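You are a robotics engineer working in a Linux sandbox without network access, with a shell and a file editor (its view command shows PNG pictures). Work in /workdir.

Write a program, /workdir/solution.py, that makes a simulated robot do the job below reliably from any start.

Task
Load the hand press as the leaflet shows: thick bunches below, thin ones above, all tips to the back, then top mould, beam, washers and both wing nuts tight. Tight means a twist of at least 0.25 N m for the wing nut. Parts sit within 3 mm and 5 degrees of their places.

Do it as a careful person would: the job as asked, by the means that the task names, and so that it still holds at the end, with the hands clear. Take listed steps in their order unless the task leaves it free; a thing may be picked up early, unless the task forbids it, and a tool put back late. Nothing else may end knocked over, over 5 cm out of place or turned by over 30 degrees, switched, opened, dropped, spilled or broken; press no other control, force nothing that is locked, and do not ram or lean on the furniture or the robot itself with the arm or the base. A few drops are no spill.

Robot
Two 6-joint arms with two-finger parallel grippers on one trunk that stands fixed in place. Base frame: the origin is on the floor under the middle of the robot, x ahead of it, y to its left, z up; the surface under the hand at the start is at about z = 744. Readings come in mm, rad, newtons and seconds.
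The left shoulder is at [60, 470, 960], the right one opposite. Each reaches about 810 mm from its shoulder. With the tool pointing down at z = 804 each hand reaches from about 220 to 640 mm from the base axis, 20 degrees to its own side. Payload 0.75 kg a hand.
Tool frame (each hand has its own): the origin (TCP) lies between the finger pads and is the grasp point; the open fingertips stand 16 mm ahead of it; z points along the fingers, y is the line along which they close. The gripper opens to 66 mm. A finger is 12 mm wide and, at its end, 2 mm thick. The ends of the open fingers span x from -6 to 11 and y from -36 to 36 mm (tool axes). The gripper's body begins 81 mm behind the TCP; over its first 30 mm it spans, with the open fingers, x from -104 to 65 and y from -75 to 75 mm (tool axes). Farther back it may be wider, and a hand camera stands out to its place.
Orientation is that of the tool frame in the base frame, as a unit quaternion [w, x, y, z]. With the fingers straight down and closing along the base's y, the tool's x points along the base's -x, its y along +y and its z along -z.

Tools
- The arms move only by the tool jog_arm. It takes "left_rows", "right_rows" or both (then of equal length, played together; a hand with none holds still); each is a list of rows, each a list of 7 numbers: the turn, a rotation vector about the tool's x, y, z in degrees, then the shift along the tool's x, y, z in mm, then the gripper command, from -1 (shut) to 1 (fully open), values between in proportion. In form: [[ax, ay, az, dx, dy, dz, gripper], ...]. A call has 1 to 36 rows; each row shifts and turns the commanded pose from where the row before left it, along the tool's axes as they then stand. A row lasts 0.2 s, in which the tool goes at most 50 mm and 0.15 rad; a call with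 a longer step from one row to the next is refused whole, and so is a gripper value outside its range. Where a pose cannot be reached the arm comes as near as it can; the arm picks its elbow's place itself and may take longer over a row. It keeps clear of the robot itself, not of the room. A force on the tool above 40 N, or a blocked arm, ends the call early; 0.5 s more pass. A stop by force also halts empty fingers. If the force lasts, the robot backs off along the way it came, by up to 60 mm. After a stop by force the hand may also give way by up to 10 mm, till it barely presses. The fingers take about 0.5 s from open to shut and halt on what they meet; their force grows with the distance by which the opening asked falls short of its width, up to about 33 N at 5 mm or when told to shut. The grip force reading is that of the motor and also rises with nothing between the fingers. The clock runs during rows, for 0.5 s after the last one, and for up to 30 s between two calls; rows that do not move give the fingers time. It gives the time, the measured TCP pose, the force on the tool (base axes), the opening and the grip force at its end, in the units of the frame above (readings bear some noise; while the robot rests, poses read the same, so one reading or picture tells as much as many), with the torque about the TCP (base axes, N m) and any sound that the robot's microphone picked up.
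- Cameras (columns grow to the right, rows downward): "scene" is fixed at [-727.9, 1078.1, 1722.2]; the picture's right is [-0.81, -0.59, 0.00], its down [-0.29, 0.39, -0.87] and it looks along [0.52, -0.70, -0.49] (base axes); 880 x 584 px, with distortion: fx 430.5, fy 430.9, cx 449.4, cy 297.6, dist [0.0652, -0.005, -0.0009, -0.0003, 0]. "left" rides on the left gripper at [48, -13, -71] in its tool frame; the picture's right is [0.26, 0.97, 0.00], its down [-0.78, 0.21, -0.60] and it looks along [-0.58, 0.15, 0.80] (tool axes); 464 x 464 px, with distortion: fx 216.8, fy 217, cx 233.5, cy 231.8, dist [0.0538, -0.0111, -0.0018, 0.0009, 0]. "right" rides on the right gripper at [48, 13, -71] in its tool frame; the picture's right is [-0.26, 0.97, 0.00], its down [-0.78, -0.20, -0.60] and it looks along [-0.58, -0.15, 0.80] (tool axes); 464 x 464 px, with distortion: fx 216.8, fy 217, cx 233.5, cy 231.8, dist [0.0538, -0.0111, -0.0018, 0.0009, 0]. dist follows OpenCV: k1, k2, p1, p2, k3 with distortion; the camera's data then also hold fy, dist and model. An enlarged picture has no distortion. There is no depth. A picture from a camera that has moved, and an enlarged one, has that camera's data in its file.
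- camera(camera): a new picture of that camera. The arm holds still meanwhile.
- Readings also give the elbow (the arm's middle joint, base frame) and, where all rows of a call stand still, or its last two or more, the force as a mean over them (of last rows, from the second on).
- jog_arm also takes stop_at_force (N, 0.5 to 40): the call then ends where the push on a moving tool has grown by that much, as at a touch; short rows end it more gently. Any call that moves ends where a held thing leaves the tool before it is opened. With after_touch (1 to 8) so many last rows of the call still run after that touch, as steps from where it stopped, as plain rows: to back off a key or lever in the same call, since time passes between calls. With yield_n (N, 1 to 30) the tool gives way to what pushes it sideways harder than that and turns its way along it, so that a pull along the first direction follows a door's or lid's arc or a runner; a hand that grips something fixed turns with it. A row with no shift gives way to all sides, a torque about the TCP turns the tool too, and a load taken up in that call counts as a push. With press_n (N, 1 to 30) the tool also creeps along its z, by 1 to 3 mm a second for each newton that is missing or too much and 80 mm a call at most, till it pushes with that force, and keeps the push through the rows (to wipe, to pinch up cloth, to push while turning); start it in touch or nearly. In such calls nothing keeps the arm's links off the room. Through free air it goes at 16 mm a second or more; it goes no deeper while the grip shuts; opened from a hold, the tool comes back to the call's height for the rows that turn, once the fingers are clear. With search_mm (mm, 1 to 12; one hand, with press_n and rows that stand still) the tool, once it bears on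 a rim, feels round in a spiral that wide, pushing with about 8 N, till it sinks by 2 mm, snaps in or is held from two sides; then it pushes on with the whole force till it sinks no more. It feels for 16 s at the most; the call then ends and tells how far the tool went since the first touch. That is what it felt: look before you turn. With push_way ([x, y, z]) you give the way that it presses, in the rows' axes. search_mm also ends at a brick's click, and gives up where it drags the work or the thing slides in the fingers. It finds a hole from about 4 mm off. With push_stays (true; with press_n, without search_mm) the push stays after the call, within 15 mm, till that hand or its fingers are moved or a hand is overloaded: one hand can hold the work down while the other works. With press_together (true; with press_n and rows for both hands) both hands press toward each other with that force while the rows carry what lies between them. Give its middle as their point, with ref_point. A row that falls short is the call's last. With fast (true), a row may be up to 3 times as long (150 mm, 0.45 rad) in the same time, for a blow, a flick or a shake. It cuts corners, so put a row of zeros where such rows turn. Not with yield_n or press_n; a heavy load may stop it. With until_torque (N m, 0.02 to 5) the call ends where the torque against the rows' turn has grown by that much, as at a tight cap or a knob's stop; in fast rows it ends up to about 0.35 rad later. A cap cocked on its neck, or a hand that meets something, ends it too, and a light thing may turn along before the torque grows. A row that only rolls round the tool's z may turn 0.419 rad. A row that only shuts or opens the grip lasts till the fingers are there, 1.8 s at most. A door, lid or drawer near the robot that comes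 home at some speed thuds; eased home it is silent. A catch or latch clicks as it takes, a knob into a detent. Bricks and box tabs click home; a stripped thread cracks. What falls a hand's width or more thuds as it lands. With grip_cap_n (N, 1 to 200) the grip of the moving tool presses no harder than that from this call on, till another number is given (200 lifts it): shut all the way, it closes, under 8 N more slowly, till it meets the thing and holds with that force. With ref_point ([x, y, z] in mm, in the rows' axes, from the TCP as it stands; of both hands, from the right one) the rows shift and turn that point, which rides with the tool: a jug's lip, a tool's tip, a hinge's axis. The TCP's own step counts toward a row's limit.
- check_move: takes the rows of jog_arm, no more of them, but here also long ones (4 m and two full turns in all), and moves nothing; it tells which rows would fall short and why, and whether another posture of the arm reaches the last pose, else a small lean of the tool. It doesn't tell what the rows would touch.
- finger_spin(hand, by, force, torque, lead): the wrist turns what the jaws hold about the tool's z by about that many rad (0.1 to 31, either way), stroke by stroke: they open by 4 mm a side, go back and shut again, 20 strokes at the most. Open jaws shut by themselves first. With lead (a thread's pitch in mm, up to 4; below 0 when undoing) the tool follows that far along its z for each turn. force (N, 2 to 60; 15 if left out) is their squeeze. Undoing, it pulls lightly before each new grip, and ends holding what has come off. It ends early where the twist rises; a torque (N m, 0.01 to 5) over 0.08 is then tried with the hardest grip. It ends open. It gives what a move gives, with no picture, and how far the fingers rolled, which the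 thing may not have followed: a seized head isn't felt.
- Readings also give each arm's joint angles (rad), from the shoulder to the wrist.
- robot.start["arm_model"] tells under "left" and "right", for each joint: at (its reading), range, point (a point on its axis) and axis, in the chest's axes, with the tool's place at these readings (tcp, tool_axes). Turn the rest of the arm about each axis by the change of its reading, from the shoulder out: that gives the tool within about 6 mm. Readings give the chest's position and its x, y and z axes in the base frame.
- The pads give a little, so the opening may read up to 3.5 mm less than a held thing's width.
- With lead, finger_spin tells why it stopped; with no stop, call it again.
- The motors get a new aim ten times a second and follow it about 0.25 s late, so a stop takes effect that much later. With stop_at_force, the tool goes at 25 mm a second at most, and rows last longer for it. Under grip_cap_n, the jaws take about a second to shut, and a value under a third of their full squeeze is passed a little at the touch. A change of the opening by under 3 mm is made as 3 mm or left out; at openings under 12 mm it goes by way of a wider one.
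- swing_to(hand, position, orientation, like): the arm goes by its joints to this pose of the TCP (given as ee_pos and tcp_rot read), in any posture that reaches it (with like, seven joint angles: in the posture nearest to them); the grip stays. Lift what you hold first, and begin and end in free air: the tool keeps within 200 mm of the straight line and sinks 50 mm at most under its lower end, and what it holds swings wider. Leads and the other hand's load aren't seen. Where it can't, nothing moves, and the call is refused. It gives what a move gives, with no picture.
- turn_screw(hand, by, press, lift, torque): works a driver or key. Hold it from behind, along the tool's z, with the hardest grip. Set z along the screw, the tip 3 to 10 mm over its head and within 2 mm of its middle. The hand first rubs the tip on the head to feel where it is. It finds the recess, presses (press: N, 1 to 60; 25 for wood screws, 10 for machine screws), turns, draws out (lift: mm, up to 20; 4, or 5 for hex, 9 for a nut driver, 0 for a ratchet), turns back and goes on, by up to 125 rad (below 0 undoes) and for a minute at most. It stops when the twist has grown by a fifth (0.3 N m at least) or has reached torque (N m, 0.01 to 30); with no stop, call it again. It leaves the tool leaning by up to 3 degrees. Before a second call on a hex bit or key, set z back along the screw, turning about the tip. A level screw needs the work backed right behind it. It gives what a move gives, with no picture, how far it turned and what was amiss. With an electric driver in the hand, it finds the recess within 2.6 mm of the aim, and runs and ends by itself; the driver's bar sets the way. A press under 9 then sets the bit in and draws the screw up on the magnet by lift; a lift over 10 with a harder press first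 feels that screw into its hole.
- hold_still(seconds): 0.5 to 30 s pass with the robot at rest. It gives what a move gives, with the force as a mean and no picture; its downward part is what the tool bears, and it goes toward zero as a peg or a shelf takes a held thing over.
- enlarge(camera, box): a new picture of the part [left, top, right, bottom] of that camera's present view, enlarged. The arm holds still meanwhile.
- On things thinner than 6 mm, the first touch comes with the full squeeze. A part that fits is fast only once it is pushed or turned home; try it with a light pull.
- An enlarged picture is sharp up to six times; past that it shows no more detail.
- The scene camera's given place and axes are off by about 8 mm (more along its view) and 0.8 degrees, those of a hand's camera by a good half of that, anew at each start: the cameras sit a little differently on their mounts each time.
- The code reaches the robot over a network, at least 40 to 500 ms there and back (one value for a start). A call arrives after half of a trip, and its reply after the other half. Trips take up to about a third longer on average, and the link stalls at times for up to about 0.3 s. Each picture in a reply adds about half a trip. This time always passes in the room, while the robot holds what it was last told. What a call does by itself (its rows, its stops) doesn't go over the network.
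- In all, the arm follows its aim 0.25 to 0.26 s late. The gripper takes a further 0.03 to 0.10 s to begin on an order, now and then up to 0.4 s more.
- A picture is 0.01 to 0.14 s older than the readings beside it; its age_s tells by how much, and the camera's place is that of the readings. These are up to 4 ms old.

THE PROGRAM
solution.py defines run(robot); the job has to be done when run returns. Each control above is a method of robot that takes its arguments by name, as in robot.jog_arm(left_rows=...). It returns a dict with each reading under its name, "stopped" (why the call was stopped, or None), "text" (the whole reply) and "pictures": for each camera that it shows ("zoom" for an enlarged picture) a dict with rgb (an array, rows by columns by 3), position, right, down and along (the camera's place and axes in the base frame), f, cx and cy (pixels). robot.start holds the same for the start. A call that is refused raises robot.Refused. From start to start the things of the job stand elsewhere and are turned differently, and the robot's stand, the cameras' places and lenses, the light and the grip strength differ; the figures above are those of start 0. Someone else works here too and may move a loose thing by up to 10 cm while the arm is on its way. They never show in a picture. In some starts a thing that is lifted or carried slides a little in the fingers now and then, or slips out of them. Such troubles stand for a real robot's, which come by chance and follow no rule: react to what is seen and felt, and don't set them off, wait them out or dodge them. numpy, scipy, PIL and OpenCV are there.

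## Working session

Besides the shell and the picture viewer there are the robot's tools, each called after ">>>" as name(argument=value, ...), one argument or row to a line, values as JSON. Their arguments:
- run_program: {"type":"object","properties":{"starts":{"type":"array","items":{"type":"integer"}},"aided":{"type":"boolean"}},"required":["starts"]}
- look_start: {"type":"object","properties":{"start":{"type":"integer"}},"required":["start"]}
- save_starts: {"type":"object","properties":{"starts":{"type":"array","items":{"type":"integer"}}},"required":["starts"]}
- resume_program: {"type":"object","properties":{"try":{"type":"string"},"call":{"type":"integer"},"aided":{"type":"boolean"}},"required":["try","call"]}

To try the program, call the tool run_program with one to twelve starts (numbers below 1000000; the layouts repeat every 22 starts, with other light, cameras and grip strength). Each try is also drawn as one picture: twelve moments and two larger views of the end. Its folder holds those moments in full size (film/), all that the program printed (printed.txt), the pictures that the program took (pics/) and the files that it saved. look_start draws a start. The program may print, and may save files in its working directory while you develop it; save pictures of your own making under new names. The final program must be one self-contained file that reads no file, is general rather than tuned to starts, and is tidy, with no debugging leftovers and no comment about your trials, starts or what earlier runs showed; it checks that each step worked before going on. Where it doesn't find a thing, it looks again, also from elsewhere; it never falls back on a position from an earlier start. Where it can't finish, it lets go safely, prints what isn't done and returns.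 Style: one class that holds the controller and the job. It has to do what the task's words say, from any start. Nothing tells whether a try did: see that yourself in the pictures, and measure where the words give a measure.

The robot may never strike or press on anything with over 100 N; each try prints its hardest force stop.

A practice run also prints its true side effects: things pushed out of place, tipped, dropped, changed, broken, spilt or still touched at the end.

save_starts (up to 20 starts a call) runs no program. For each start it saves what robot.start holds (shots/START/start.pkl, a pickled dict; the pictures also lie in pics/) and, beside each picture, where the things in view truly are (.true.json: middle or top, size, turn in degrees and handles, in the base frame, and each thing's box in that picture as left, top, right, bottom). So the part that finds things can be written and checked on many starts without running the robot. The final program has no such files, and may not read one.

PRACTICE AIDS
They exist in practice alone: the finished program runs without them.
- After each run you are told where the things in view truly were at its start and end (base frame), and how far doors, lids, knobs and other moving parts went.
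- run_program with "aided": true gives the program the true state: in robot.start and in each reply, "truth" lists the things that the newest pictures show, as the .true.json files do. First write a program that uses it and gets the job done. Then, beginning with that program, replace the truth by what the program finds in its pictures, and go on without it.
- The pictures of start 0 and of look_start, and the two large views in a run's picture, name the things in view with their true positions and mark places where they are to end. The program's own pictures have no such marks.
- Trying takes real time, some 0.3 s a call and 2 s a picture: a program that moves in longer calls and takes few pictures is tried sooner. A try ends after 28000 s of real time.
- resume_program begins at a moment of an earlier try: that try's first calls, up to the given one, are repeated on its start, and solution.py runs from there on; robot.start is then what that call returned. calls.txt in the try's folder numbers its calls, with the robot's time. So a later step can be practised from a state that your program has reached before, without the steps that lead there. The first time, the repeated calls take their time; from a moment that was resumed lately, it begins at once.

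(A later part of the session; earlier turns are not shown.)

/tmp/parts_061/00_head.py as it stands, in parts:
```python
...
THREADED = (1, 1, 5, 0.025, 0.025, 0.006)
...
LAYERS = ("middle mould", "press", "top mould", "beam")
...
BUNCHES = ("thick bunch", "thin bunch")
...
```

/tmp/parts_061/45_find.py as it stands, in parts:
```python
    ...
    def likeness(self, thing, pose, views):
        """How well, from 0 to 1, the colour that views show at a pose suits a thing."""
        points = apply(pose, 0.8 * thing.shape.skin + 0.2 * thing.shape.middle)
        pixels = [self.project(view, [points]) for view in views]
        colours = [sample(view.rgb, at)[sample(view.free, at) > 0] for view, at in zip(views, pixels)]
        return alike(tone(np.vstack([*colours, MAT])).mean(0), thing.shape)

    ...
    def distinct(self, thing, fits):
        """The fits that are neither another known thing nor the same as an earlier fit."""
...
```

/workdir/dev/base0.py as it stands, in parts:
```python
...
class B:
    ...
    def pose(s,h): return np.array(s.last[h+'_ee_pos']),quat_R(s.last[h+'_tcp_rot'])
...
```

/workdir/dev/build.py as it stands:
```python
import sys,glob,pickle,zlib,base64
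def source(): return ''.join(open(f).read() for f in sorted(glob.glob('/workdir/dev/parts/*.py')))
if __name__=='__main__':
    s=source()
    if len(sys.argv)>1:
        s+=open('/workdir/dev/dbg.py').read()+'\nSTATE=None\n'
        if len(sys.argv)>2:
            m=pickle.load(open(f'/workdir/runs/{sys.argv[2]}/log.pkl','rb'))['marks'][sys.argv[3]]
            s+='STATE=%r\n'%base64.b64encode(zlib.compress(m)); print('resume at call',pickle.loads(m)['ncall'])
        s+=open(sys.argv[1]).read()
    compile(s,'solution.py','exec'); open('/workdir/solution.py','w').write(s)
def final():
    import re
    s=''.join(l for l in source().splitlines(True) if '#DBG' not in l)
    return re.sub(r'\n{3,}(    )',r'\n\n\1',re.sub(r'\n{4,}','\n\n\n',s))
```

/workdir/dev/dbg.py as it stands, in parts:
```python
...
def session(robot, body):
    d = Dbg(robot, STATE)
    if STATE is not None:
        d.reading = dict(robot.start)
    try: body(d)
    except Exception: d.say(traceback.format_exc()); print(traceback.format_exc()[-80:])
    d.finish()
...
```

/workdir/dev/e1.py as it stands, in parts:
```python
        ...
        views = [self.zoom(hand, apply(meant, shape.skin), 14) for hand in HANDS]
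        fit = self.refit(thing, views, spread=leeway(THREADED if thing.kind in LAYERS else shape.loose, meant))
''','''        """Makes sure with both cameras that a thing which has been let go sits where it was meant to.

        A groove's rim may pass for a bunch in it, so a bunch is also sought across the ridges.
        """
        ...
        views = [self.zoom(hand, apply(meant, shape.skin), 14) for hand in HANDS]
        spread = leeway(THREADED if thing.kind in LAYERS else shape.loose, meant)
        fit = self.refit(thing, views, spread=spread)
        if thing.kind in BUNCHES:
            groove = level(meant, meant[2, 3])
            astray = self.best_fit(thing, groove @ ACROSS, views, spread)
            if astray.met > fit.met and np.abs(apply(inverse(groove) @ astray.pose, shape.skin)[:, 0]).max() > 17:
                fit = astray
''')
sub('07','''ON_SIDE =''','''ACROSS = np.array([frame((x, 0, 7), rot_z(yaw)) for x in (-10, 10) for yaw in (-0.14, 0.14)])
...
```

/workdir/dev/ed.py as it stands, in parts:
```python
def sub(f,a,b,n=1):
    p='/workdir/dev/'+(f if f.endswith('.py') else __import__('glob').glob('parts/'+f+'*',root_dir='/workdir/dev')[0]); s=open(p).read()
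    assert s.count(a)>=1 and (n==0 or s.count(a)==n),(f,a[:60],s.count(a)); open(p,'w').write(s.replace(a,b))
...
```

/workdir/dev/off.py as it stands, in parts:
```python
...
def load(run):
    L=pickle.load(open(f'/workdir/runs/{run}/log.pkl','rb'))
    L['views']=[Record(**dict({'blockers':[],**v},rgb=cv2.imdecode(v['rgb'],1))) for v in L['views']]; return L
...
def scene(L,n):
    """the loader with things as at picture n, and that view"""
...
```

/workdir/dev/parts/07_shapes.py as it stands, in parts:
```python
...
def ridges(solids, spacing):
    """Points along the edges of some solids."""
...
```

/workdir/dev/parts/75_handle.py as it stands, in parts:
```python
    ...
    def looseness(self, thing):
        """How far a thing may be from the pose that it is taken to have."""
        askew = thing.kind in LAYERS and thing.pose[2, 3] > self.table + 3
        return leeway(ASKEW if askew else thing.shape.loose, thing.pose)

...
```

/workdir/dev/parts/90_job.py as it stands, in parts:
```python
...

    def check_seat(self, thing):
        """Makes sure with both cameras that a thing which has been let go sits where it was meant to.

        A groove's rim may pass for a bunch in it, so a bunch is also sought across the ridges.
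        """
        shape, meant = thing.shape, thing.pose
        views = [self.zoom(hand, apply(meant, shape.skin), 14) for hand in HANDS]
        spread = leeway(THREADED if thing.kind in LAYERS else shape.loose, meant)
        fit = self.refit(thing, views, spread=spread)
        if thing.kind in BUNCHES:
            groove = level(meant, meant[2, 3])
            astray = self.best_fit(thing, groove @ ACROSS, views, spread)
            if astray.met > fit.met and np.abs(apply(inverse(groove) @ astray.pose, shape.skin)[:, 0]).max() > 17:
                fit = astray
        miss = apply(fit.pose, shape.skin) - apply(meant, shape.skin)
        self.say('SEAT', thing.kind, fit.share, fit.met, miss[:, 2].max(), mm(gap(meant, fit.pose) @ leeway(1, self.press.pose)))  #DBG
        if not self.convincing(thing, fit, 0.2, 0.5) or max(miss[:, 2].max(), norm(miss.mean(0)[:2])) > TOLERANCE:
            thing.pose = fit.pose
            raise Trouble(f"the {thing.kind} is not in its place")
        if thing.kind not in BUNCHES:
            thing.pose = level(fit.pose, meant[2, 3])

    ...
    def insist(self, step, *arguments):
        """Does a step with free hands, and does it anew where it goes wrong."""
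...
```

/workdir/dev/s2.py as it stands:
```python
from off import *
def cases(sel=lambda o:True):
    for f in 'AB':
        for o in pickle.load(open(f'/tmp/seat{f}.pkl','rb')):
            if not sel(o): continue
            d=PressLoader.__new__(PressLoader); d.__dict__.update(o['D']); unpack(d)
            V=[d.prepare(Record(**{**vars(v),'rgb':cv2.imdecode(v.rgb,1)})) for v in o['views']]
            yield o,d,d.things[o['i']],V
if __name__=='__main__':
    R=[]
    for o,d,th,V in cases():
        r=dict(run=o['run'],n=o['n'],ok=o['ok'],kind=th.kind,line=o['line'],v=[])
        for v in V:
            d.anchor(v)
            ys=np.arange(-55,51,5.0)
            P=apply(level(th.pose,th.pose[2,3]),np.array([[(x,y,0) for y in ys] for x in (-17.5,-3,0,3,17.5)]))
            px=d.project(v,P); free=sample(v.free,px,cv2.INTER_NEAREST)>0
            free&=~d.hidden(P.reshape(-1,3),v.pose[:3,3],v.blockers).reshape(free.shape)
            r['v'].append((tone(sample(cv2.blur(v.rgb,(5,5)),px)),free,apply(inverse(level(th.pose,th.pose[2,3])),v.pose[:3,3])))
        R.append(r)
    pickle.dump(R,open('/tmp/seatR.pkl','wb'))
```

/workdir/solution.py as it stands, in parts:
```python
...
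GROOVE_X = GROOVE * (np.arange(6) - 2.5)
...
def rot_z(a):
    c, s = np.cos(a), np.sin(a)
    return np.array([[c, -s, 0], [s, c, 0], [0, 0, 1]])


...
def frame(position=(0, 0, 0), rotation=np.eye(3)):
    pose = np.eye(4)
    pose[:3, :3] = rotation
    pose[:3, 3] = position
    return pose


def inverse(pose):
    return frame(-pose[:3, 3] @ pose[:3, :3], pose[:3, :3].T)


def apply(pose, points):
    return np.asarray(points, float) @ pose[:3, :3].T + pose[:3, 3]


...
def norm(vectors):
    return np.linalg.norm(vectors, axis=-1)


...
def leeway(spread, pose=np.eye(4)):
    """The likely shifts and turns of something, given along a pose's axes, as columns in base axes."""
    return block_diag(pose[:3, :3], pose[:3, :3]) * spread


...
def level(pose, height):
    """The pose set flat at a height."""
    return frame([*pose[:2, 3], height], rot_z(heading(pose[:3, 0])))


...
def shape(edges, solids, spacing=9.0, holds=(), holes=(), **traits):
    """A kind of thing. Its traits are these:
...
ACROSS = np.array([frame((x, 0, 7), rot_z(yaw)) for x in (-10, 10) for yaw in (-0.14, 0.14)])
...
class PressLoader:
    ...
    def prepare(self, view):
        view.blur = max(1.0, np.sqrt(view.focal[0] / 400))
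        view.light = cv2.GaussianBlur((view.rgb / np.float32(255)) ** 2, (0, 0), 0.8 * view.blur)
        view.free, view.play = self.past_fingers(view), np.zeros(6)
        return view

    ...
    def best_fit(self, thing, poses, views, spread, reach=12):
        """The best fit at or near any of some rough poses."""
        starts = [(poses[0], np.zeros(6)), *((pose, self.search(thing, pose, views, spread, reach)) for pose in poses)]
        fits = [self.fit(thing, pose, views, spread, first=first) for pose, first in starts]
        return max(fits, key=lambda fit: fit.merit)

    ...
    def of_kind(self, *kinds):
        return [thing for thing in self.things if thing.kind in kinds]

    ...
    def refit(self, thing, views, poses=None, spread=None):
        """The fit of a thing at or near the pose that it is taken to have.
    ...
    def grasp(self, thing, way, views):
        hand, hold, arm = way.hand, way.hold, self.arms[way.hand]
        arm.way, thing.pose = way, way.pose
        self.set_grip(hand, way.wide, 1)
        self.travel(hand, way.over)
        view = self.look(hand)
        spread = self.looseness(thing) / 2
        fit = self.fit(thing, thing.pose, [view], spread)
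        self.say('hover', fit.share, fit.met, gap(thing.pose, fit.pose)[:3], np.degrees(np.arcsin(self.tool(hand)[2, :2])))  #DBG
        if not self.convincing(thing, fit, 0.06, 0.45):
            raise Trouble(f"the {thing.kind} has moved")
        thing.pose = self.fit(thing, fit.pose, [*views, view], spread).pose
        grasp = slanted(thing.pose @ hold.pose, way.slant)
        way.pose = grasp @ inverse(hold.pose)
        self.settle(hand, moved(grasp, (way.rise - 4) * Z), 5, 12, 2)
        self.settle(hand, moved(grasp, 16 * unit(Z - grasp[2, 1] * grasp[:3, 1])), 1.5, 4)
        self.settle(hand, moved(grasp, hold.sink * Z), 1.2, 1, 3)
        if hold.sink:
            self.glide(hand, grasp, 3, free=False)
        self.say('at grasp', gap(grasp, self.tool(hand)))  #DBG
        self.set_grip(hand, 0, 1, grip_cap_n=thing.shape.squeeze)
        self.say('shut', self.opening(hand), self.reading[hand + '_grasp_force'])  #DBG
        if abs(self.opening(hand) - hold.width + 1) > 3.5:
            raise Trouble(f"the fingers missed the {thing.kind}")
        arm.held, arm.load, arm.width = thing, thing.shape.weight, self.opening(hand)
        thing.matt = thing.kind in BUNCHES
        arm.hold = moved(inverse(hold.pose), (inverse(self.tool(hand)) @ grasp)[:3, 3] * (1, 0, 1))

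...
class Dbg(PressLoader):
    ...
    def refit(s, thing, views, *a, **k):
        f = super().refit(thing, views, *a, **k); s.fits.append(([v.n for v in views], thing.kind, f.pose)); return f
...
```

View /tmp/a.png

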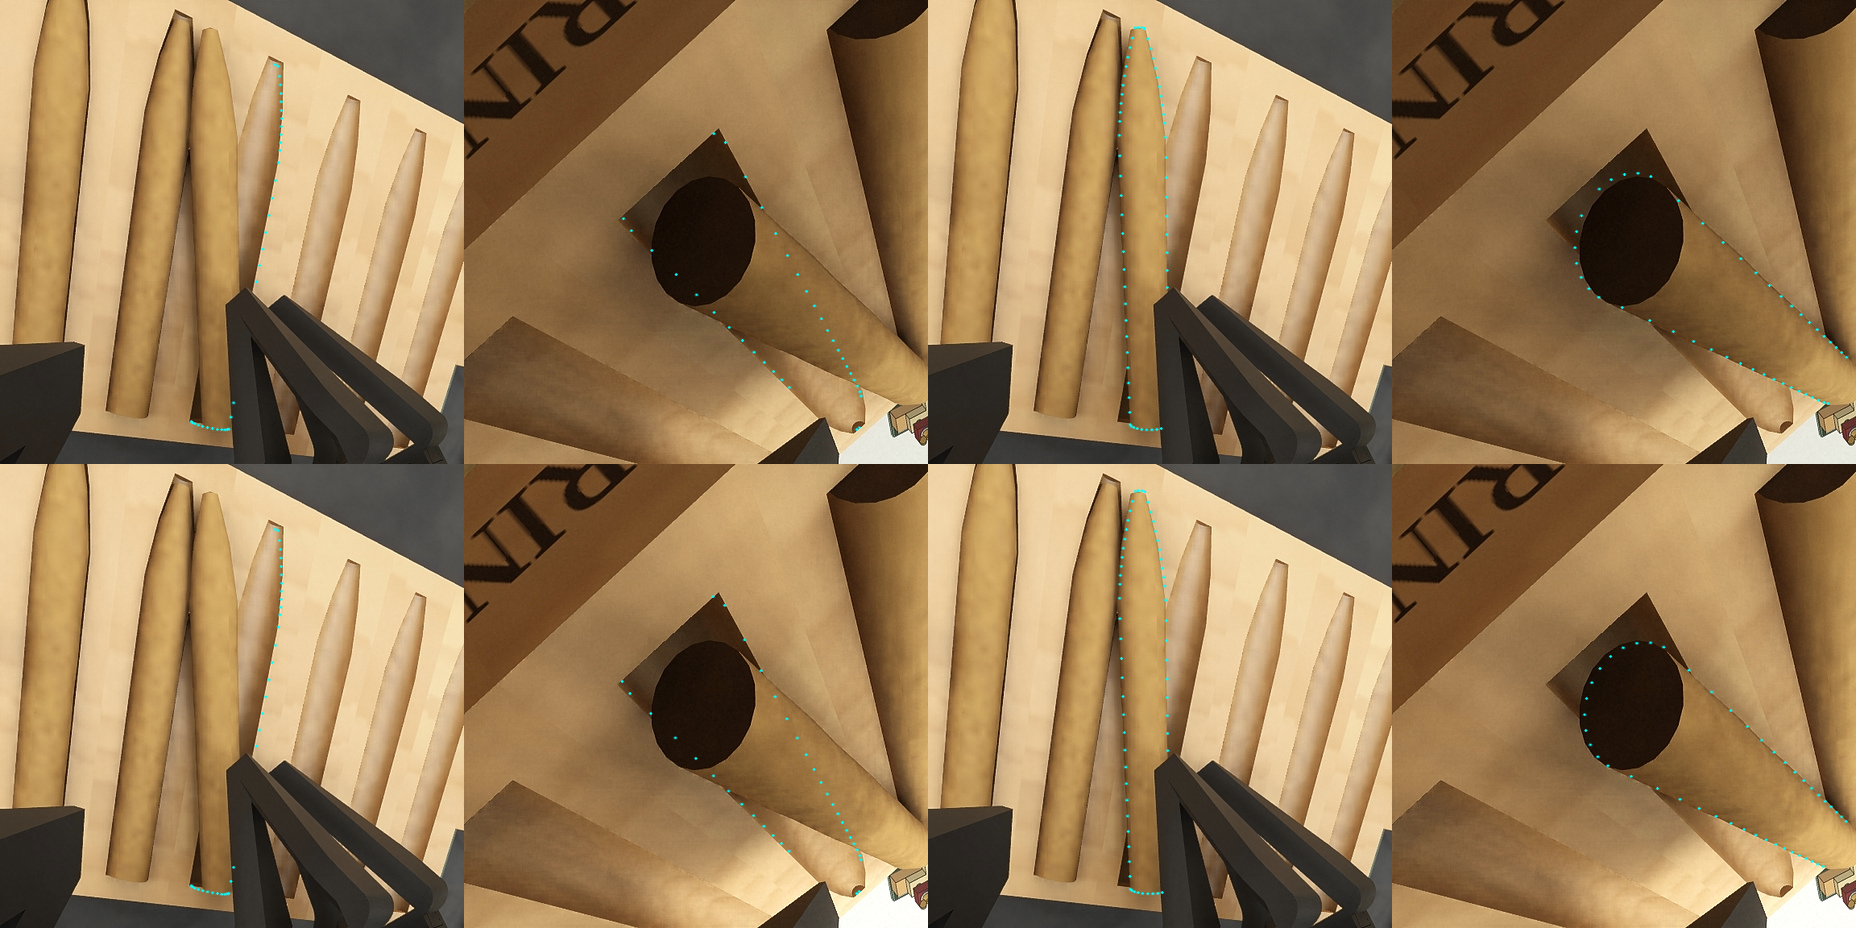

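```bash
cd /workdir/dev; grep -n "astray\|ACROSS" parts/*.py ../solution.py | cut -c1-140; ls ../runs/062_start83 ; ls ../runs/062_start83/pics | head -6; cat ed.py; grep -n "ROD_TOP - 10\|seat + [57]" parts/*.py
```

```text
parts/07_shapes.py:194:ACROSS = np.array([frame((x, 0, 7), rot_z(yaw)) for x in (-10, 10) for yaw in (-0.14, 0.14)])
parts/90_job.py:44:            astray = self.best_fit(thing, groove @ ACROSS, views, spread)
parts/90_job.py:45:            if astray.met > fit.met and np.abs(apply(inverse(groove) @ astray.pose, shape.skin)[:, 0]).max() > 17:
parts/90_job.py:46:                fit = astray
../solution.py:429:ACROSS = np.array([frame((x, 0, 7), rot_z(yaw)) for x in (-10, 10) for yaw in (-0.14, 0.14)])
../solution.py:2166:            astray = self.best_fit(thing, groove @ ACROSS, views, spread)
../solution.py:2167:            if astray.met > fit.met and np.abs(apply(inverse(groove) @ astray.pose, shape.skin)[:, 0]).max() > 17:
../solution.py:2168:                fit = astray
calls.txt
film
film.png
log.pkl
log.txt
pics
printed.txt
solution.py
539_zoom.json
539_zoom.png
540_zoom.json
540_zoom.png
541_zoom.json
541_zoom.png
def sub(f,a,b,n=1):
    p='/workdir/dev/'+(f if f.endswith('.py') else __import__('glob').glob('parts/'+f+'*',root_dir='/workdir/dev')[0]); s=open(p).read()
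    assert s.count(a)>=1 and (n==0 or s.count(a)==n),(f,a[:60],s.count(a)); open(p,'w').write(s.replace(a,b))
def method(f,name,new):
    """replace a method (or top-level function) by new text"""
    import re,glob
    p=glob.glob('/workdir/dev/parts/'+f+'*')[0]; s=open(p).read()
    m=re.search(r'^( *)(@\w+\n *)?def %s\(.*?(?=^\n+\1\S|^\n+\S|\Z)'%name,s,re.S|re.M); assert m,name
    open(p,'w').write(s[:m.start()]+(new.strip('\n')+'\n' if new else '')+s[m.end()+(0 if new else 1):])
parts/75_handle.py:192:            return self.lower(way, ROD_TOP - 10, 4) < 5.5
parts/75_handle.py:220:        for height, forward in stages if thing.kind in LAYERS else [(seat + 7, 0)]:
```

```bash
cd /workdir/dev; grep -c astray ../runs/062_start83/solution.py; cat > s7.py <<'E'
from off import *
NEW=np.array([frame(((foot+tip)/2,0,8),rot_z((foot-tip)/120)) for foot in (-19,0,19) for tip in (-26,-13,0,13,26) if foot or tip])
rng=np.random.default_rng(1)
for run,n in (('061_start83',488),('062_start83',490)):
    L=load(run)
    if not L['marks']: L['marks']=load('061_start83')['marks']
    for k in range(6):
        d,v2=scene(L,n); _,v1=scene(L,n-1); V=[v1,v2]
        for v in V: v.rgb=np.clip(v.rgb+rng.normal(0,1.5,v.rgb.shape),0,255).astype(np.uint8); d.prepare(v)
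        goal=d.press.pose@frame((GROOVE_X[2],0,61.5))
        th=min(d.of_kind('thin bunch'),key=lambda t:norm(t.pose[:3,3]-goal[:3,3]))
        meant=th.pose; flat=level(meant,meant[2,3]); sp=leeway(th.shape.loose,meant)
        off_=lambda f: np.abs(apply(inverse(flat)@f.pose,th.shape.skin)[:,0]).max()
        f0=d.refit(th,V,spread=sp); f=d.best_fit(th,flat@ACROSS,V,sp); t=time.time()
        F=[d.best_fit(th,[G],V,sp) for G in flat@NEW]
        print(run,f0.met,'old',f.met,round(off_(f)),'new',sorted([int(g.met) for g in F if off_(g)>17])[::-1][:5],round(time.time()-t,2))
E
./py s7.py
```

```text
3
061_start83 41 old 39 9 new [66, 59, 45, 40, 19] 0.5
061_start83 41 old 70 31 new [69, 68, 58, 26, 22] 0.51
061_start83 40 old 39 9 new [68, 67, 65, 39, 20] 0.5
061_start83 37 old 65 32 new [68, 65, 49, 43, 19] 0.5
061_start83 42 old 68 32 new [67, 63, 61, 43, 20] 0.51
061_start83 41 old 40 9 new [69, 67, 58, 40, 20] 0.49
062_start83 40 old 71 32 new [69, 69, 51, 44, 27] 0.51
062_start83 40 old 64 31 new [70, 66, 61, 54, 21] 0.48
062_start83 40 old 71 31 new [76, 73, 70, 62, 19] 0.46
062_start83 40 old 56 31 new [72, 65, 59, 44, 20] 0.45
062_start83 40 old 70 31 new [72, 71, 63, 49, 21] 0.47
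062_start83 40 old 69 32 new [76, 75, 62, 52, 18] 0.48
```

```bash
cd /workdir/dev; cat > s4.py <<'E'
from s2 import *
part=int(sys.argv[1]); R=[]
NEW=np.array([frame(((foot+tip)/2,0,8),rot_z((foot-tip)/120)) for foot in (-19,0,19) for tip in (-26,-13,0,13,26) if foot or tip])
for k,(o,d,th,V) in enumerate(cases(lambda o:(o['n']%2==part))):
    meant=th.pose; flat=level(meant,meant[2,3]); sp=leeway(th.shape.loose,meant)
    f0=d.refit(th,V,spread=sp)
    off_=lambda f: np.abs(apply(inverse(flat)@f.pose,th.shape.skin)[:,0]).max()
    F=[d.best_fit(th,[G],V,sp) for G in flat@NEW]
    desc=lambda f: np.r_[f.share*100,f.met,f.merit,d.likeness(th,f.pose,V)*100,apply(inverse(flat)@f.pose,[(0,-60,0),(0,60,0)]).ravel()-[0,-60,0,0,60,0]]
    R.append((o['run'],o['n'],o['ok'],th.kind,desc(f0),[desc(f) for f in F if off_(f)>17]))
pickle.dump(R,open(f'/tmp/s4_{part}.pkl','wb'))
E
./py s4.py 0 & ./py s4.py 1; wait; cat > s5.py <<'E'
import pickle,numpy as np
np.set_printoptions(precision=0,suppress=True,linewidth=220)
R=sum((pickle.load(open(f'/tmp/s4_{k}.pkl','rb')) for k in (0,1)),[])
A=[(r,max([f for f in r[5] if f[0]>45],key=lambda f:f[1])) for r in R if any(f[0]>45 for f in r[5])]
print(len(R),len(A))
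for r,f in sorted(A,key=lambda a:-a[1][1]/max(1,a[0][4][1]))[:16]: print(r[0],r[1],r[2],r[3][:5],r[4][:4],f)
E
./py s5.py
```

```text
916 589
051_start51 450 True thin  [87. 17.  5. 61.] [ 88.  46.  34.  78. -35.  -2.   0. -35.  -2.   1.]
051_start53 530 True thin  [108.  19.  17.  94.] [ 66.  45.  -1.  99. -35.   1.   4. -34.   1.   2.]
051_start53 247 True thick [88. 30. 22. 83.] [ 76.  63.  23.  92. -35.   0.   1. -35.   0.   1.]
051_start43 112 True thick [83. 19. 11. 63.] [ 97.  37.  35.  67. -35.  -0.   1. -35.  -0.   1.]
061_start87 199 True thick [94. 33. 29. 84.] [ 80.  57.  29.  86. -35.  -0.   0. -35.  -0.   1.]
061_start83 488 True thin  [ 75.  40. -10.  77.] [ 65.  69.  -5.  98.   0.   0.   8. -29.  -3.  11.]
052_start54 149 True thick [93. 27. 23. 81.] [ 96.  43.  39.  86. -35.   0.   1. -35.   0.   1.]
051_start53 276 True thick [87. 39. 27. 93.] [ 73.  62.  16.  94. -35.   1.   2. -36.   1.   2.]
046_start21 190 True thick [95. 35. 31. 53.] [ 76.  52.  20.  53. -35.  -0.   0. -35.  -0.   1.]
061_start82 128 True thick [91. 31. 25. 49.] [ 96.  46.  42.  53. -35.  -0.   1. -35.  -0.   1.]
056_start77 500 True thin  [94. 29. 15. 81.] [ 81.  42.  22.  93. -35.   0.   0. -35.   0.   0.]
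051_start51 196 True thick [94. 34. 30. 59.] [ 96.  48.  44.  65. -35.  -0.   1. -35.  -0.   1.]
052_start48 306 True thick [87. 34. 24. 78.] [ 94.  47.  41.  84. -35.   1.   1. -35.   1.   1.]
061_start82 383 True thin  [102.  34.  26.  72.] [ 66.  46.  -2.  90. -36.  -0.   4. -36.  -0.   4.]
051_start53 177 False thick [95. 37. 33. 89.] [ 83.  50.  30.  97. -35.   0.   1. -35.   0.   1.]
051_start43 205 True thick [81. 42. 22. 63.] [ 75.  56.  18.  70. -35.  -0.   1. -35.  -0.   1.]
```

```bash
cd /workdir/dev; cat > s5.py <<'E'
import pickle,numpy as np
np.set_printoptions(precision=0,suppress=True,linewidth=220)
R=sum((pickle.load(open(f'/tmp/s4_{k}.pkl','rb')) for k in (0,1)),[])
def good(r,f): return f[0]>45 and np.hypot((f[4]+f[7])/2+35,(f[6]+f[9])/2)>(13 if r[3][:5]=='thick' else 11)
A=[(r,max([f for f in r[5] if good(r,f)],key=lambda f:f[1])) for r in R if any(good(r,f) for f in r[5])]
print(len(R),len(A))
for r,f in sorted(A,key=lambda a:-a[1][1]/max(1,a[0][4][1]))[:14]: print(r[0],r[1],r[2],r[3][:5],r[4][:4],f)
E
./py s5.py
```

```text
916 242
061_start83 488 True thin  [ 75.  40. -10.  77.] [ 65.  69.  -5.  98.   0.   0.   8. -29.  -3.  11.]
051_start43 112 True thick [83. 19. 11. 63.] [ 50.  31. -31.  34.  23.  -0.  12.  31.  -1.   4.]
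051_start51 450 True thin  [87. 17.  5. 61.] [ 49.  25. -27.  51.  18.  -1.  13.  36.  -3.  -3.]
052_start61 535 False thin  [105.  22.  18.  67.] [ 50.  29. -29.  68. -11.   0.  20.  -3.  -1.   4.]
052_start64 313 True thin  [90. 20.  8. 74.] [65. 24. -2. 64. 27. -1.  7. 36. -1. -0.]
051_start63 210 True thick [85. 22. 14. 62.] [ 53.  26. -20.  54.  23.   0.  10.  32.  -0.   3.]
051_start51 78 True thick [73. 40. 10. 64.] [85. 45. 29. 22. 35.  0. -2. 36.  0. -0.]
049_start26 77 True thick [87. 33. 23. 78.] [ 47.  37. -47.  21.  34.  -1.   2.  33.  -1.   8.]
052_start55 538 True thin  [90. 23.  9. 63.] [ 49.  25. -27.  75. -12.   1.  18.   3.  -2.  -5.]
061_start88 77 True thick [65. 36. -2. 88.] [68. 39.  3. 13. 36. -1. -1. 35. -1. -1.]
061_start91 94 True thick [88. 35. 25. 76.] [67. 37.  1. 87.  9.  6. 15.  1.  5. -0.]
052_start54 77 True thick [69. 43.  5. 72.] [ 49.  45. -49.  16.  34.  -4.   4.  34.  -4.   3.]
061_start81 77 True thick [84. 36. 22. 70.] [ 51.  37. -33.  28.  36.  -1.  -2.  33.  -1.   8.]
052_start61 354 True thin  [89. 51. 19. 71.] [81. 51. 27. 73. 34. -1. -1. 35. -1.  0.]
```

```bash
cd /workdir/dev; cat > e2.py <<'E'
from ed import *
sub('07','''ACROSS = np.array([frame((x, 0, 7), rot_z(yaw)) for x in (-10, 10) for yaw in (-0.14, 0.14)])
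''','''ACROSS = [frame(((foot + tip) / 2, 0, 8), rot_z((foot - tip) / 120))
          for foot in (-19, 0, 19) for tip in (-26, -13, 0, 13, 26) if foot or tip]
''')
sub('90','''    def check_seat(self, thing):
        """Makes sure with both cameras that a thing which has been let go sits where it was meant to.

        A groove's rim may pass for a bunch in it, so a bunch is also sought across the ridges.
        """
''','''    def strays(self, thing, views):
        """Fits of a bunch across the ridges beside its groove, whose bare rim may pass for it. The best come first."""
        groove = level(thing.pose, thing.pose[2, 3])
        fits = [self.best_fit(thing, [groove @ pose], views, self.looseness(thing)) for pose in ACROSS]
        fits = [fit for fit in fits
                if fit.share > 0.55 and np.abs(apply(inverse(groove) @ fit.pose, thing.shape.skin)[:, 0]).max() > 17]
        return self.distinct(thing, sorted(fits, key=lambda fit: -fit.met))

    def check_seat(self, thing):
        """Makes sure with both cameras that a thing which has been let go sits where it was meant to."""
''')
sub('90','''        spread = leeway(THREADED if thing.kind in LAYERS else shape.loose, meant)
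        fit = self.refit(thing, views, spread=spread)
        if thing.kind in BUNCHES:
            groove = level(meant, meant[2, 3])
            astray = self.best_fit(thing, groove @ ACROSS, views, spread)
            if astray.met > fit.met and np.abs(apply(inverse(groove) @ astray.pose, shape.skin)[:, 0]).max() > 17:
                fit = astray
''','''        fit = self.refit(thing, views, spread=leeway(THREADED if thing.kind in LAYERS else shape.loose, meant))
        if thing.kind in BUNCHES:
            fit = next((stray for stray in self.strays(thing, views) if stray.met > fit.met + 12), fit)
''')
E
python3 e2.py
for r in ../runs/0{52,56,61,63}_start*; do ./lg $(basename $r) | grep -B1 -A1 "has moved" | grep -v "TROUBLE\|^--" | tr '\n' ' ' | cut -c1-260; echo; done | grep .
cat > t17.py <<'E'
LAST=14
def job(s):
    goal=s.press.pose@frame((GROOVE_X[2],0,61.5))
    th=min(s.of_kind('thin bunch'),key=lambda t:norm(t.pose[:3,3]-goal[:3,3])); th.done=False
    try: s.check_seat(th); print('NOT DETECTED')
    except Trouble as t: print('DETECTED',t); s.insist(s.load,th,goal)
def run(robot): session(robot,job)
E
python3 build.py t17.py 061_start83 10
```

```text
[477] hover 0.03 2 [1.64 0.03 0] [21.38 0.23] [481] inspect top mould 0.09 15 [5.09 -5.61 0.14] 0.0 
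[691] hover 0.07 7 [1.62 0.7 0.05] [0.09 0.46] [694] inspect top mould 0.38 66 [-4.86 -11.56 -0] 0.0 
[424] hover 0.0 0 [0 0 0] [14.28 -0.02] [430] inspect thin bunch -0.27 0 [-1.13 15.96 0] 52.2 
[318] hover 0.21 19 [2.88 -0.77 -2.56] [-42.5 -0.26] [321] inspect middle mould 0.98 145 [0.18 -0.51 -3.01] 27.33 
[286] hover 0.0 0 [0 0 0] [20.38 -8.08] [291] inspect thick bunch -0.03 10 [-6.28 -8.71 -1.4] 52.93 
[129] hover 0.02 1 [0.19 1.08 0.18] [-35.19 1.18] [135] inspect thick bunch 0.28 35 [9.94 3.37 0.4] 53.1 
[392] hover 0.0 0 [0 0 0] [27.67 10.04] [398] inspect thin bunch 0.32 40 [11.23 17.09 0.14] 50.33 
[159] hover 0.0 0 [0 0 0] [-41.31 9.92] [165] inspect thick bunch -0.1 0 [13.93 -7.88 0] 45.14 
[405] hover 0.0 0 [0 0 0] [28.44 0.16] [410] inspect thin bunch -0.29 0 [-1.64 15.92 0] 45.12 
[426] hover 0.0 0 [0 0 0] [-21.13 0.66] [431] inspect thin bunch -0.28 0 [-9.47 12.89 0] 52.57 
[416] hover 0.0 0 [0 0 0] [21.86 -0.01] [422] inspect thin bunch -0.27 2 [12.26 -11.88 1.38] 50.61 
resume at call 488
```

>>> resume_program(
  try="061_start83",
  call=488,
)

```text
start 83: the program ran to its end; ended at 1342 s after 45 calls; force stops 0; side effects: none; picture: runs/064_start83/film.png
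truly, at the start (base frame, mm): middle mould middle [366.0, 75.0, 752.0], turned -88.0 degrees; top mould middle [695.0, 492.0, 756.0], turned 81.0 degrees; press beam middle [534.0, 452.0, 749.0], turned -97.0 degrees; thick bunch middle [518.0, -169.0, 757.0], turned 0.0 degrees; thick bunch middle [518.0, -205.0, 757.0], turned 0.0 degrees; thick bunch middle [638.0, -101.0, 749.0], turned -101.0 degrees; thick bunch middle [312.0, -443.0, 749.0], turned -147.0 degrees; thick bunch middle [584.0, -482.0, 749.0], turned 49.0 degrees; thick bunch middle [518.0, -349.0, 757.0], turned 180.0 degrees; thin bunch middle [354.0, -165.0, 755.0], turned 177.0 degrees; thin bunch middle [352.0, -201.0, 755.0], turned -3.0 degrees; thin bunch middle [349.0, -237.0, 755.0], turned -3.0 degrees; thin bunch middle [233.0, -355.0, 747.0], turned -90.0 degrees; thin bunch middle [345.0, -309.0, 755.0], turned -3.0 degrees; thin bunch middle [343.0, -345.0, 755.0], turned -3.0 degrees; press washer middle [321.0, 357.0, 756.0], turned -94.0 degrees
truly, at the end (base frame, mm): middle mould middle [554.0, 53.0, 788.0], turned -93.0 degrees; top mould middle [695.0, 492.0, 756.0], turned 81.0 degrees; press beam middle [534.0, 452.0, 749.0], turned -97.0 degrees; thin bunch middle [555.0, 70.0, 800.0], turned -3.0 degrees; thin bunch middle [352.0, -201.0, 755.0], turned -3.0 degrees; thin bunch middle [349.0, -237.0, 755.0], turned -3.0 degrees; thin bunch middle [556.0, 105.0, 800.0], turned -3.0 degrees; thin bunch middle [559.0, 140.0, 800.0], turned -3.0 degrees; press washer middle [321.0, 357.0, 756.0], turned -94.0 degrees; press washer middle [317.0, 302.0, 756.0], turned -94.0 degrees; wing nut middle [431.0, 478.0, 751.0], turned 6.0 degrees; wing nut middle [411.0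, 562.0, 751.0], turned -114.0 degrees; hand press leaflet middle [807.0, 27.0, 871.0], turned -95.0 degrees; thick bunch board middle [518.0, -259.0, 746.0], turned -90.0 degrees; thin bunch board middle [348.0, -254.0, 745.0], turned -93.0 degrees; wing nut board middle [323.0, 397.0, 749.0], turned -94.0 degrees
DETECTED the thin bunch is not in its place
```

```bash
cd /workdir/dev; ./lg 064_start83 "SEAT|TROUBLE|hover"; python3 - <<'E'
from ed import *
sub('75','fit, 0.06, 0.45)','fit, 0.06, 0.35)')
import build; open('/workdir/solution.py','w').write(build.final())
E
cp -r parts /tmp/parts_065; cd ..; python3 -m py_compile solution.py && echo compiles; wc -l solution.py; echo "debug leftovers:"; grep -nE "say\(|mark\(|DBG|pickle|open\(|truth|imwrite|STATE" solution.py; echo "long:"; awk 'length>120{print FILENAME":"FNR}' solution.py; echo "trailing:"; grep -nE " +$" solution.py | head; grep -nE "^class |^def run|print\(" solution.py; grep -nE "^\s*#" solution.py | grep -v -- "-----" | cut -c1-140; python3 -m pyflakes solution.py 2>&1 | head -5
```

```text
[490] SEAT thin bunch 0.73 77 13.44 [-14.1 -1.3 9.3 61 -528.7 229.7]
[499] hover 0.44 28 [1.17 -0.34 1.28] [35.31 0.73]
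[499] TROUBLE the thin bunch has moved
[508] hover 0.41 14 [0.23 -1.42 1.28] [-34.74 0.37]
[508] TROUBLE the thin bunch has moved
[517] hover 0.58 14 [0.22 -1.16 1.24] [-62.8 0.21]
[533] SEAT thin bunch 1.1 34 1.27 [-0.7 -0.7 0.7 7.8 10.4 -6.4]
compiles
2236 solution.py
debug leftovers:
long:
trailing:
506:class Trouble(Exception):
514:class Thing:
526:class PressLoader:
2225:            print("The press is loaded and both wing nuts are tight.")
2228:            print(f"Stopped: {trouble}. Not done: {undone}tightening the wing nuts.")
2232:            print(f"The hands are not clear: {trouble}.")
2235:def run(robot):
24:# The arm: link lengths, and each joint's stiffness, sag per mm of lever, and friction band.
38:# What is calibrated for each arm, with its likely size: joint offsets (6), the camera's shift
39:# and turn on its mount (6), and the shift and tilt of the arm's base (5).
50:# The press and its parts, in their own axes: x from rod to rod, y to the back, z up from the foot.
76:# The leaflet's steps: what goes in, at which places along the press, and at what height.
80:# Where the left hand looks round from; the right hand mirrors it. Place, heading, lean and roll.
86:# Forces and torques, a row each, that shake a part over the step below the rods' threads.
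236:# A thing's edges are samples, each a row of: point, tangent, the wall that hangs from the edge,
237:# and a radius (for the outline of a round body, whose point lies on its axis).
348:# The gripper in the tool's frame: the finger on the +y side when shut, and the body behind it.
433:# A nut on its rod is gripped across its body or, to turn it a little farther, by its nearer wing.
510:# A step also fails where its pictures show too little for a fit to have a solution.
python3.13: No module named pyflakes
```

```bash
cd /workdir/dev; cat parts/80_screw.py; for s in 92 98 102; do ./lg 063_start$s | grep -B2 -E "STOPPED.* at [5-9][0-9] N" | cut -c1-130; done
```

```text
    # ------------------------------------------------------------------ screwing

    def easy_steps(self, hand, q, obstacles, opening):
        """Which steps of a joint path are smooth, well within reach and clear of everything."""
        easy = (self.strain(hand, q) < 7) & (q[:, 2] > 0.68)
        easy[easy] = [self.arm_room(hand, k, opening, obstacles) > 1 for k in q[easy]]
        return easy[1:] & easy[:-1] & smooth(q)

    def swing_nut(self, way, height, angle):
        """Turns a held nut about its rod by an angle, or as far as the arm easily can."""
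        hand, arm, angles = way.hand, self.arms[way.hand], np.arange(0, angle, 0.05 * np.sign(angle))
        pose = level(way.pose, self.table + height)
        q = self.solve_all(hand, pose @ turns(Z, np.degrees(angles)) @ inverse(arm.hold), arm.q[4])
        easy = self.easy_steps(hand, q, self.obstacles([arm.held]), way.wide)
        easy[:easy.argmax()] = angle < 0
        if count := leading(easy & smooth(q)):
            self.follow({hand: list(q[:count + 1])}, free=angle > 0)
            way.pose = way.pose @ frame(rotation=rot_z(angles[count]))
        self.say('swing', angles[count], mm(gap(way.pose, arm.held.pose)), self.reading[hand + '_wrist_force'], self.opening(hand))  #DBG

    def start_nut(self, way):
        """Sets a held nut on the tip of its rod and turns it till the thread takes it."""
        self.settle(way.hand, level(way.pose, self.table + ROD_TOP + 11) @ inverse(self.arms[way.hand].hold), 3, 3)
        self.swing_nut(way, ROD_TOP + 11, 1.0)
        self.find_rods(way)
        self.park(OTHER[way.hand])
        self.swing_nut(way, ROD_TOP - 4.5, -2.0)

    def sweeps(self, nut):
        """All clockwise sweeps that a hand can make round a nut, leaning at each step as suits the arm."""
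        obstacles, sweeps, ring = self.obstacles([nut]), [], turns(Z, range(360, -1, -4))
        seat = np.r_[nut.pose[:2, 3], self.table + NUT_SEAT]
        for hand, flex, grips in product(HANDS, (1, -1), (NUT_GRIPS, WING_GRIPS)):
            poses = np.array([ring @ hold.pose for hold in grips])
            low, high = ([self.solve_all(hand, frame(seat + up * Z) @ row, flex) for row in poses] for up in (0, HOVER))
            best = (np.argmin([self.strain(hand, a) + self.strain(hand, b) + 3 * hold.cost
                               for a, b, hold in zip(low, high, grips)], 0), np.arange(len(ring)))
            easy = self.easy_steps(hand, np.array(low)[best], obstacles, OPEN) & smooth(np.array(high)[best])
            runs = np.split(np.arange(2 * len(easy)), np.flatnonzero(~np.tile(easy, 2)) + 1)[1:]
            sweeps += [Record(hand=hand, flex=flex, by_wing=grips is WING_GRIPS, yaws=np.radians(-4 * run),
                              poses=poses[best][run % len(easy)])
                       for run in runs if len(run) > 5 and run[0] < len(ring)]
        if not sweeps:
            raise Trouble("no hand can turn the wing nut")
        return sweeps

    @staticmethod
    def lag(nut, yaw):
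        """The angle by which a nut's wings lag behind fingers at this yaw."""
        return wrap(heading(nut.pose[:3, 0]) - yaw - 0.7, np.pi) + 0.7

    def best_stroke(self, nut, most):
        """The sweep, and the step in it, that give the longest turn.

        Fingers on a nut's body have some play before the wings bear on them. Wings that lag by about
        a right angle are caught by their tips, which is the last choice near the seat.
        """
        options, seated = [], self.slack(nut) < 0.3
        for sweep in nut.sweeps:
            lag, left = self.lag(nut, sweep.yaws), sweep.yaws - sweep.yaws[-1]
            if sweep.by_wing:
                worth = 0.4 * (np.minimum(left + lag, min(most, 0.9)) + 0.1 - lag ** 2) * (np.abs(lag) < 0.1)
            else:
                worth = np.minimum(left - 0.35, most) + np.minimum(lag, 0.6 * seated) - 0.1 * lag ** 2
                trust = np.interp(lag, (1.3, 1.4, 1.68, 1.9), (1, 0.25, 0.25, 0) if seated else (1, 1, 1, 0))
                worth = np.maximum(worth, 0.02) * trust * (lag > -0.3)
            worth /= 1 + 0.6 * self.parked(sweep.hand) + self.ill_fated(frame(nut.pose[:3, 3]) @ sweep.poses) / 6
            for tried, yaw in nut.vain:
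                worth[(np.abs(sweep.yaws - yaw) < 0.15) & (tried is sweep)] /= 3
            options.append((worth.max(), sweep, worth.argmax()))
        return max(options, key=lambda option: option[0])[1:]

    @staticmethod
    def wind(nut, angle):
        nut.pose = moved(nut.pose, LEAD * angle * Z, angle * Z)

    def read_nut(self, hand, nut):
        """Measures how far a nut has turned on its rod. Gives the height at which it is seen."""
        view = self.zoom(hand, apply(nut.pose, nut.shape.skin), 14)
        spread = leeway((0.4, 0.4, 2, 0.005, 0.005, 0.15))
        fit = self.refit(nut, [view], spread=spread)
        if fit.share < 0.75:
            fit = self.refit(nut, [view], nut.pose @ turns(Z, range(0, 180, 15)), spread)
        self.say('nut', fit.share, fit.met, mm(gap(nut.pose, fit.pose)), fit.pose[2, 3] - self.table)  #DBG
        if not self.convincing(nut, fit, 0.15):
            raise Trouble("the wing nut is not on its rod")
        self.wind(nut, wrap(gap(nut.pose, level(fit.pose, 0))[5], np.pi))
        return fit.pose[2, 3]

    def gauge(self, nut):
        """Measures from the side how high a nut stands."""
        hand = self.nearer_hand(nut.middle)
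        self.park(OTHER[hand])
        self.face(hand, nut, 120, unit(self.arms[hand].shoulder - nut.middle) + 0.1 * Z)
        nut.pose[2, 3] = self.read_nut(hand, nut)

    def slack(self, nut):
        """How far a nut stands above its seat."""
        return nut.pose[2, 3] - self.table - NUT_SEAT

    def twist(self, hand, nut, tools):
        """Turns a gripped nut clockwise, in short steps near its seat, and tells whether it has got tight."""
        arm, stops = self.arms[hand], 0
        q = self.solve_all(hand, tools, arm.q[4])
        q = list(q[:leading(smooth([arm.q, *q]))])
        while q and stops < 3:
            count, facing = int(np.clip((self.slack(nut) - 0.4) / LEAD / 0.07, 2, 34)), heading(self.tool(hand)[:3, 1])
            try:
                self.follow({hand: q[:count]}, free=False, rest=1, until_torque=1.5)
            except Trouble:
                count, stops = 2 + np.argmin(norm(q - arm.q)), stops + 1
            self.say('  tw', self.slack(nut), self.reading[hand + "_ft_torque"][2], self.opening(hand), arm.q[2], (self.tool(hand)[:3, 3] - self.tool_at(hand, q[:count][-1])[:3, 3]).round(), self.reading[hand + '_wrist_force'])  #DBG
            q = q[count:]
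            self.wind(nut, wrap(heading(self.tool(hand)[:3, 1]) - facing))
            pried = self.opening(hand) > 28 and self.slack(nut) < 0.3
            if self.reading[hand + "_ft_torque"][2] > TIGHT - 0.08 * min(len(nut.vain) + 4 * pried, 4):
                return True
        return False

    def stroke(self, nut, most):
        """Grips a nut, turns it by at most an angle and lets go. Tells whether it is tight."""
        (sweep, first), before = self.best_stroke(nut, most), self.slack(nut)
        hand, angles = sweep.hand, sweep.yaws[first] - sweep.yaws
        if self.lag(nut, sweep.yaws[first]) > 1.5:
            most = min(most, 0.6)
        tools = np.array([frame(nut.pose[:3, 3] - LEAD * angle * Z) @ pose
                          for angle, pose in zip(angles, sweep.poses) if 0 <= angle <= most])
        self.park(OTHER[hand])
        self.approach(hand, self.solve(hand, moved(tools[0], (HOVER - before) * Z), sweep.flex))
        self.settle(hand, tools[0], 2, 1.5, 4)
        firm = before < 0.7
        self.set_grip(hand, 0 if sweep.by_wing else 13 if firm else 16, 1, grip_cap_n=200 if firm else 14)
        lag = np.degrees(wrap(heading(nut.pose[:3, 0]) - sweep.yaws[first] - 0.7, np.pi) + 0.7).round()  #DBG
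        o = self.opening(hand)  #DBG
        tight = self.twist(hand, nut, frame(-Z) @ tools)
        o2 = self.opening(hand)  #DBG
        self.set_grip(hand, OPEN, 1, grip_cap_n=200)
        self.lift(hand)
        try:
            self.read_nut(hand, nut)
        except Trouble:
            self.face(hand, nut, 120)
            self.read_nut(hand, nut)
        self.say('stroke', hand, sweep.flex, 'W' * sweep.by_wing, 'lag', lag, np.degrees(np.arccos(-tools[[0, len(tools) // 2, -1], 2, 2])).round(), 4 * len(tools) - 4, o, o2, round(np.degrees((before - self.slack(nut)) / LEAD)), self.slack(nut), tight)  #DBG
        if before - self.slack(nut) < 0.2 * LEAD:
            nut.vain.append((sweep, sweep.yaws[first]))
        elif before - self.slack(nut) > LEAD:
            nut.vain = []
        return tight

    def screw(self, nut, slack=-np.inf):
        """Runs a nut down till it is tight or stands that far above its seat. Tells whether it has got there."""
        nut.sweeps, nut.vain, gauged = self.sweeps(nut), [], ROD_TOP
        for _ in range(120):
            if self.slack(nut) < gauged - max(1, 0.6 * gauged):
                self.gauge(nut)
                gauged = self.slack(nut)
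                self.say('GAUGE', gauged)  #DBG
            before = self.slack(nut)
            if before < slack + 0.1 or self.stroke(nut, (before - slack) / LEAD):
                return True
            if len(nut.vain) > 8 and self.slack(nut) < before + 0.02:
                break
        return False
[834] STOPPED stopped in row 6 (left hand):  at 40 N
[835] at grasp [0.15 1.5 4.92 0.01 0.01 0.05]
[836] STOPPED stopped in row 1 (left hand):  at 50 N
[1180] tw -0.2 0.57 17.3 1.13 [-18 -10 -3] [-17.3, 1.7, 10.3]
[1181] tw -0.24 0.69 17.6 1.13 [-19 -9 -2] [-18.0, 2.4, 16.4]
[1182] STOPPED stopped in row 3 (left hand):  at 63 N
[702] STOPPED stopped in row 33 (left hand):  at 44 N
[702] tw 7.17 -0.02 16.1 1.17 [-22 -7 1] [-10.9, 3.8, -0.1]
[703] STOPPED stopped in row 4 (left hand):  at 54 N
```

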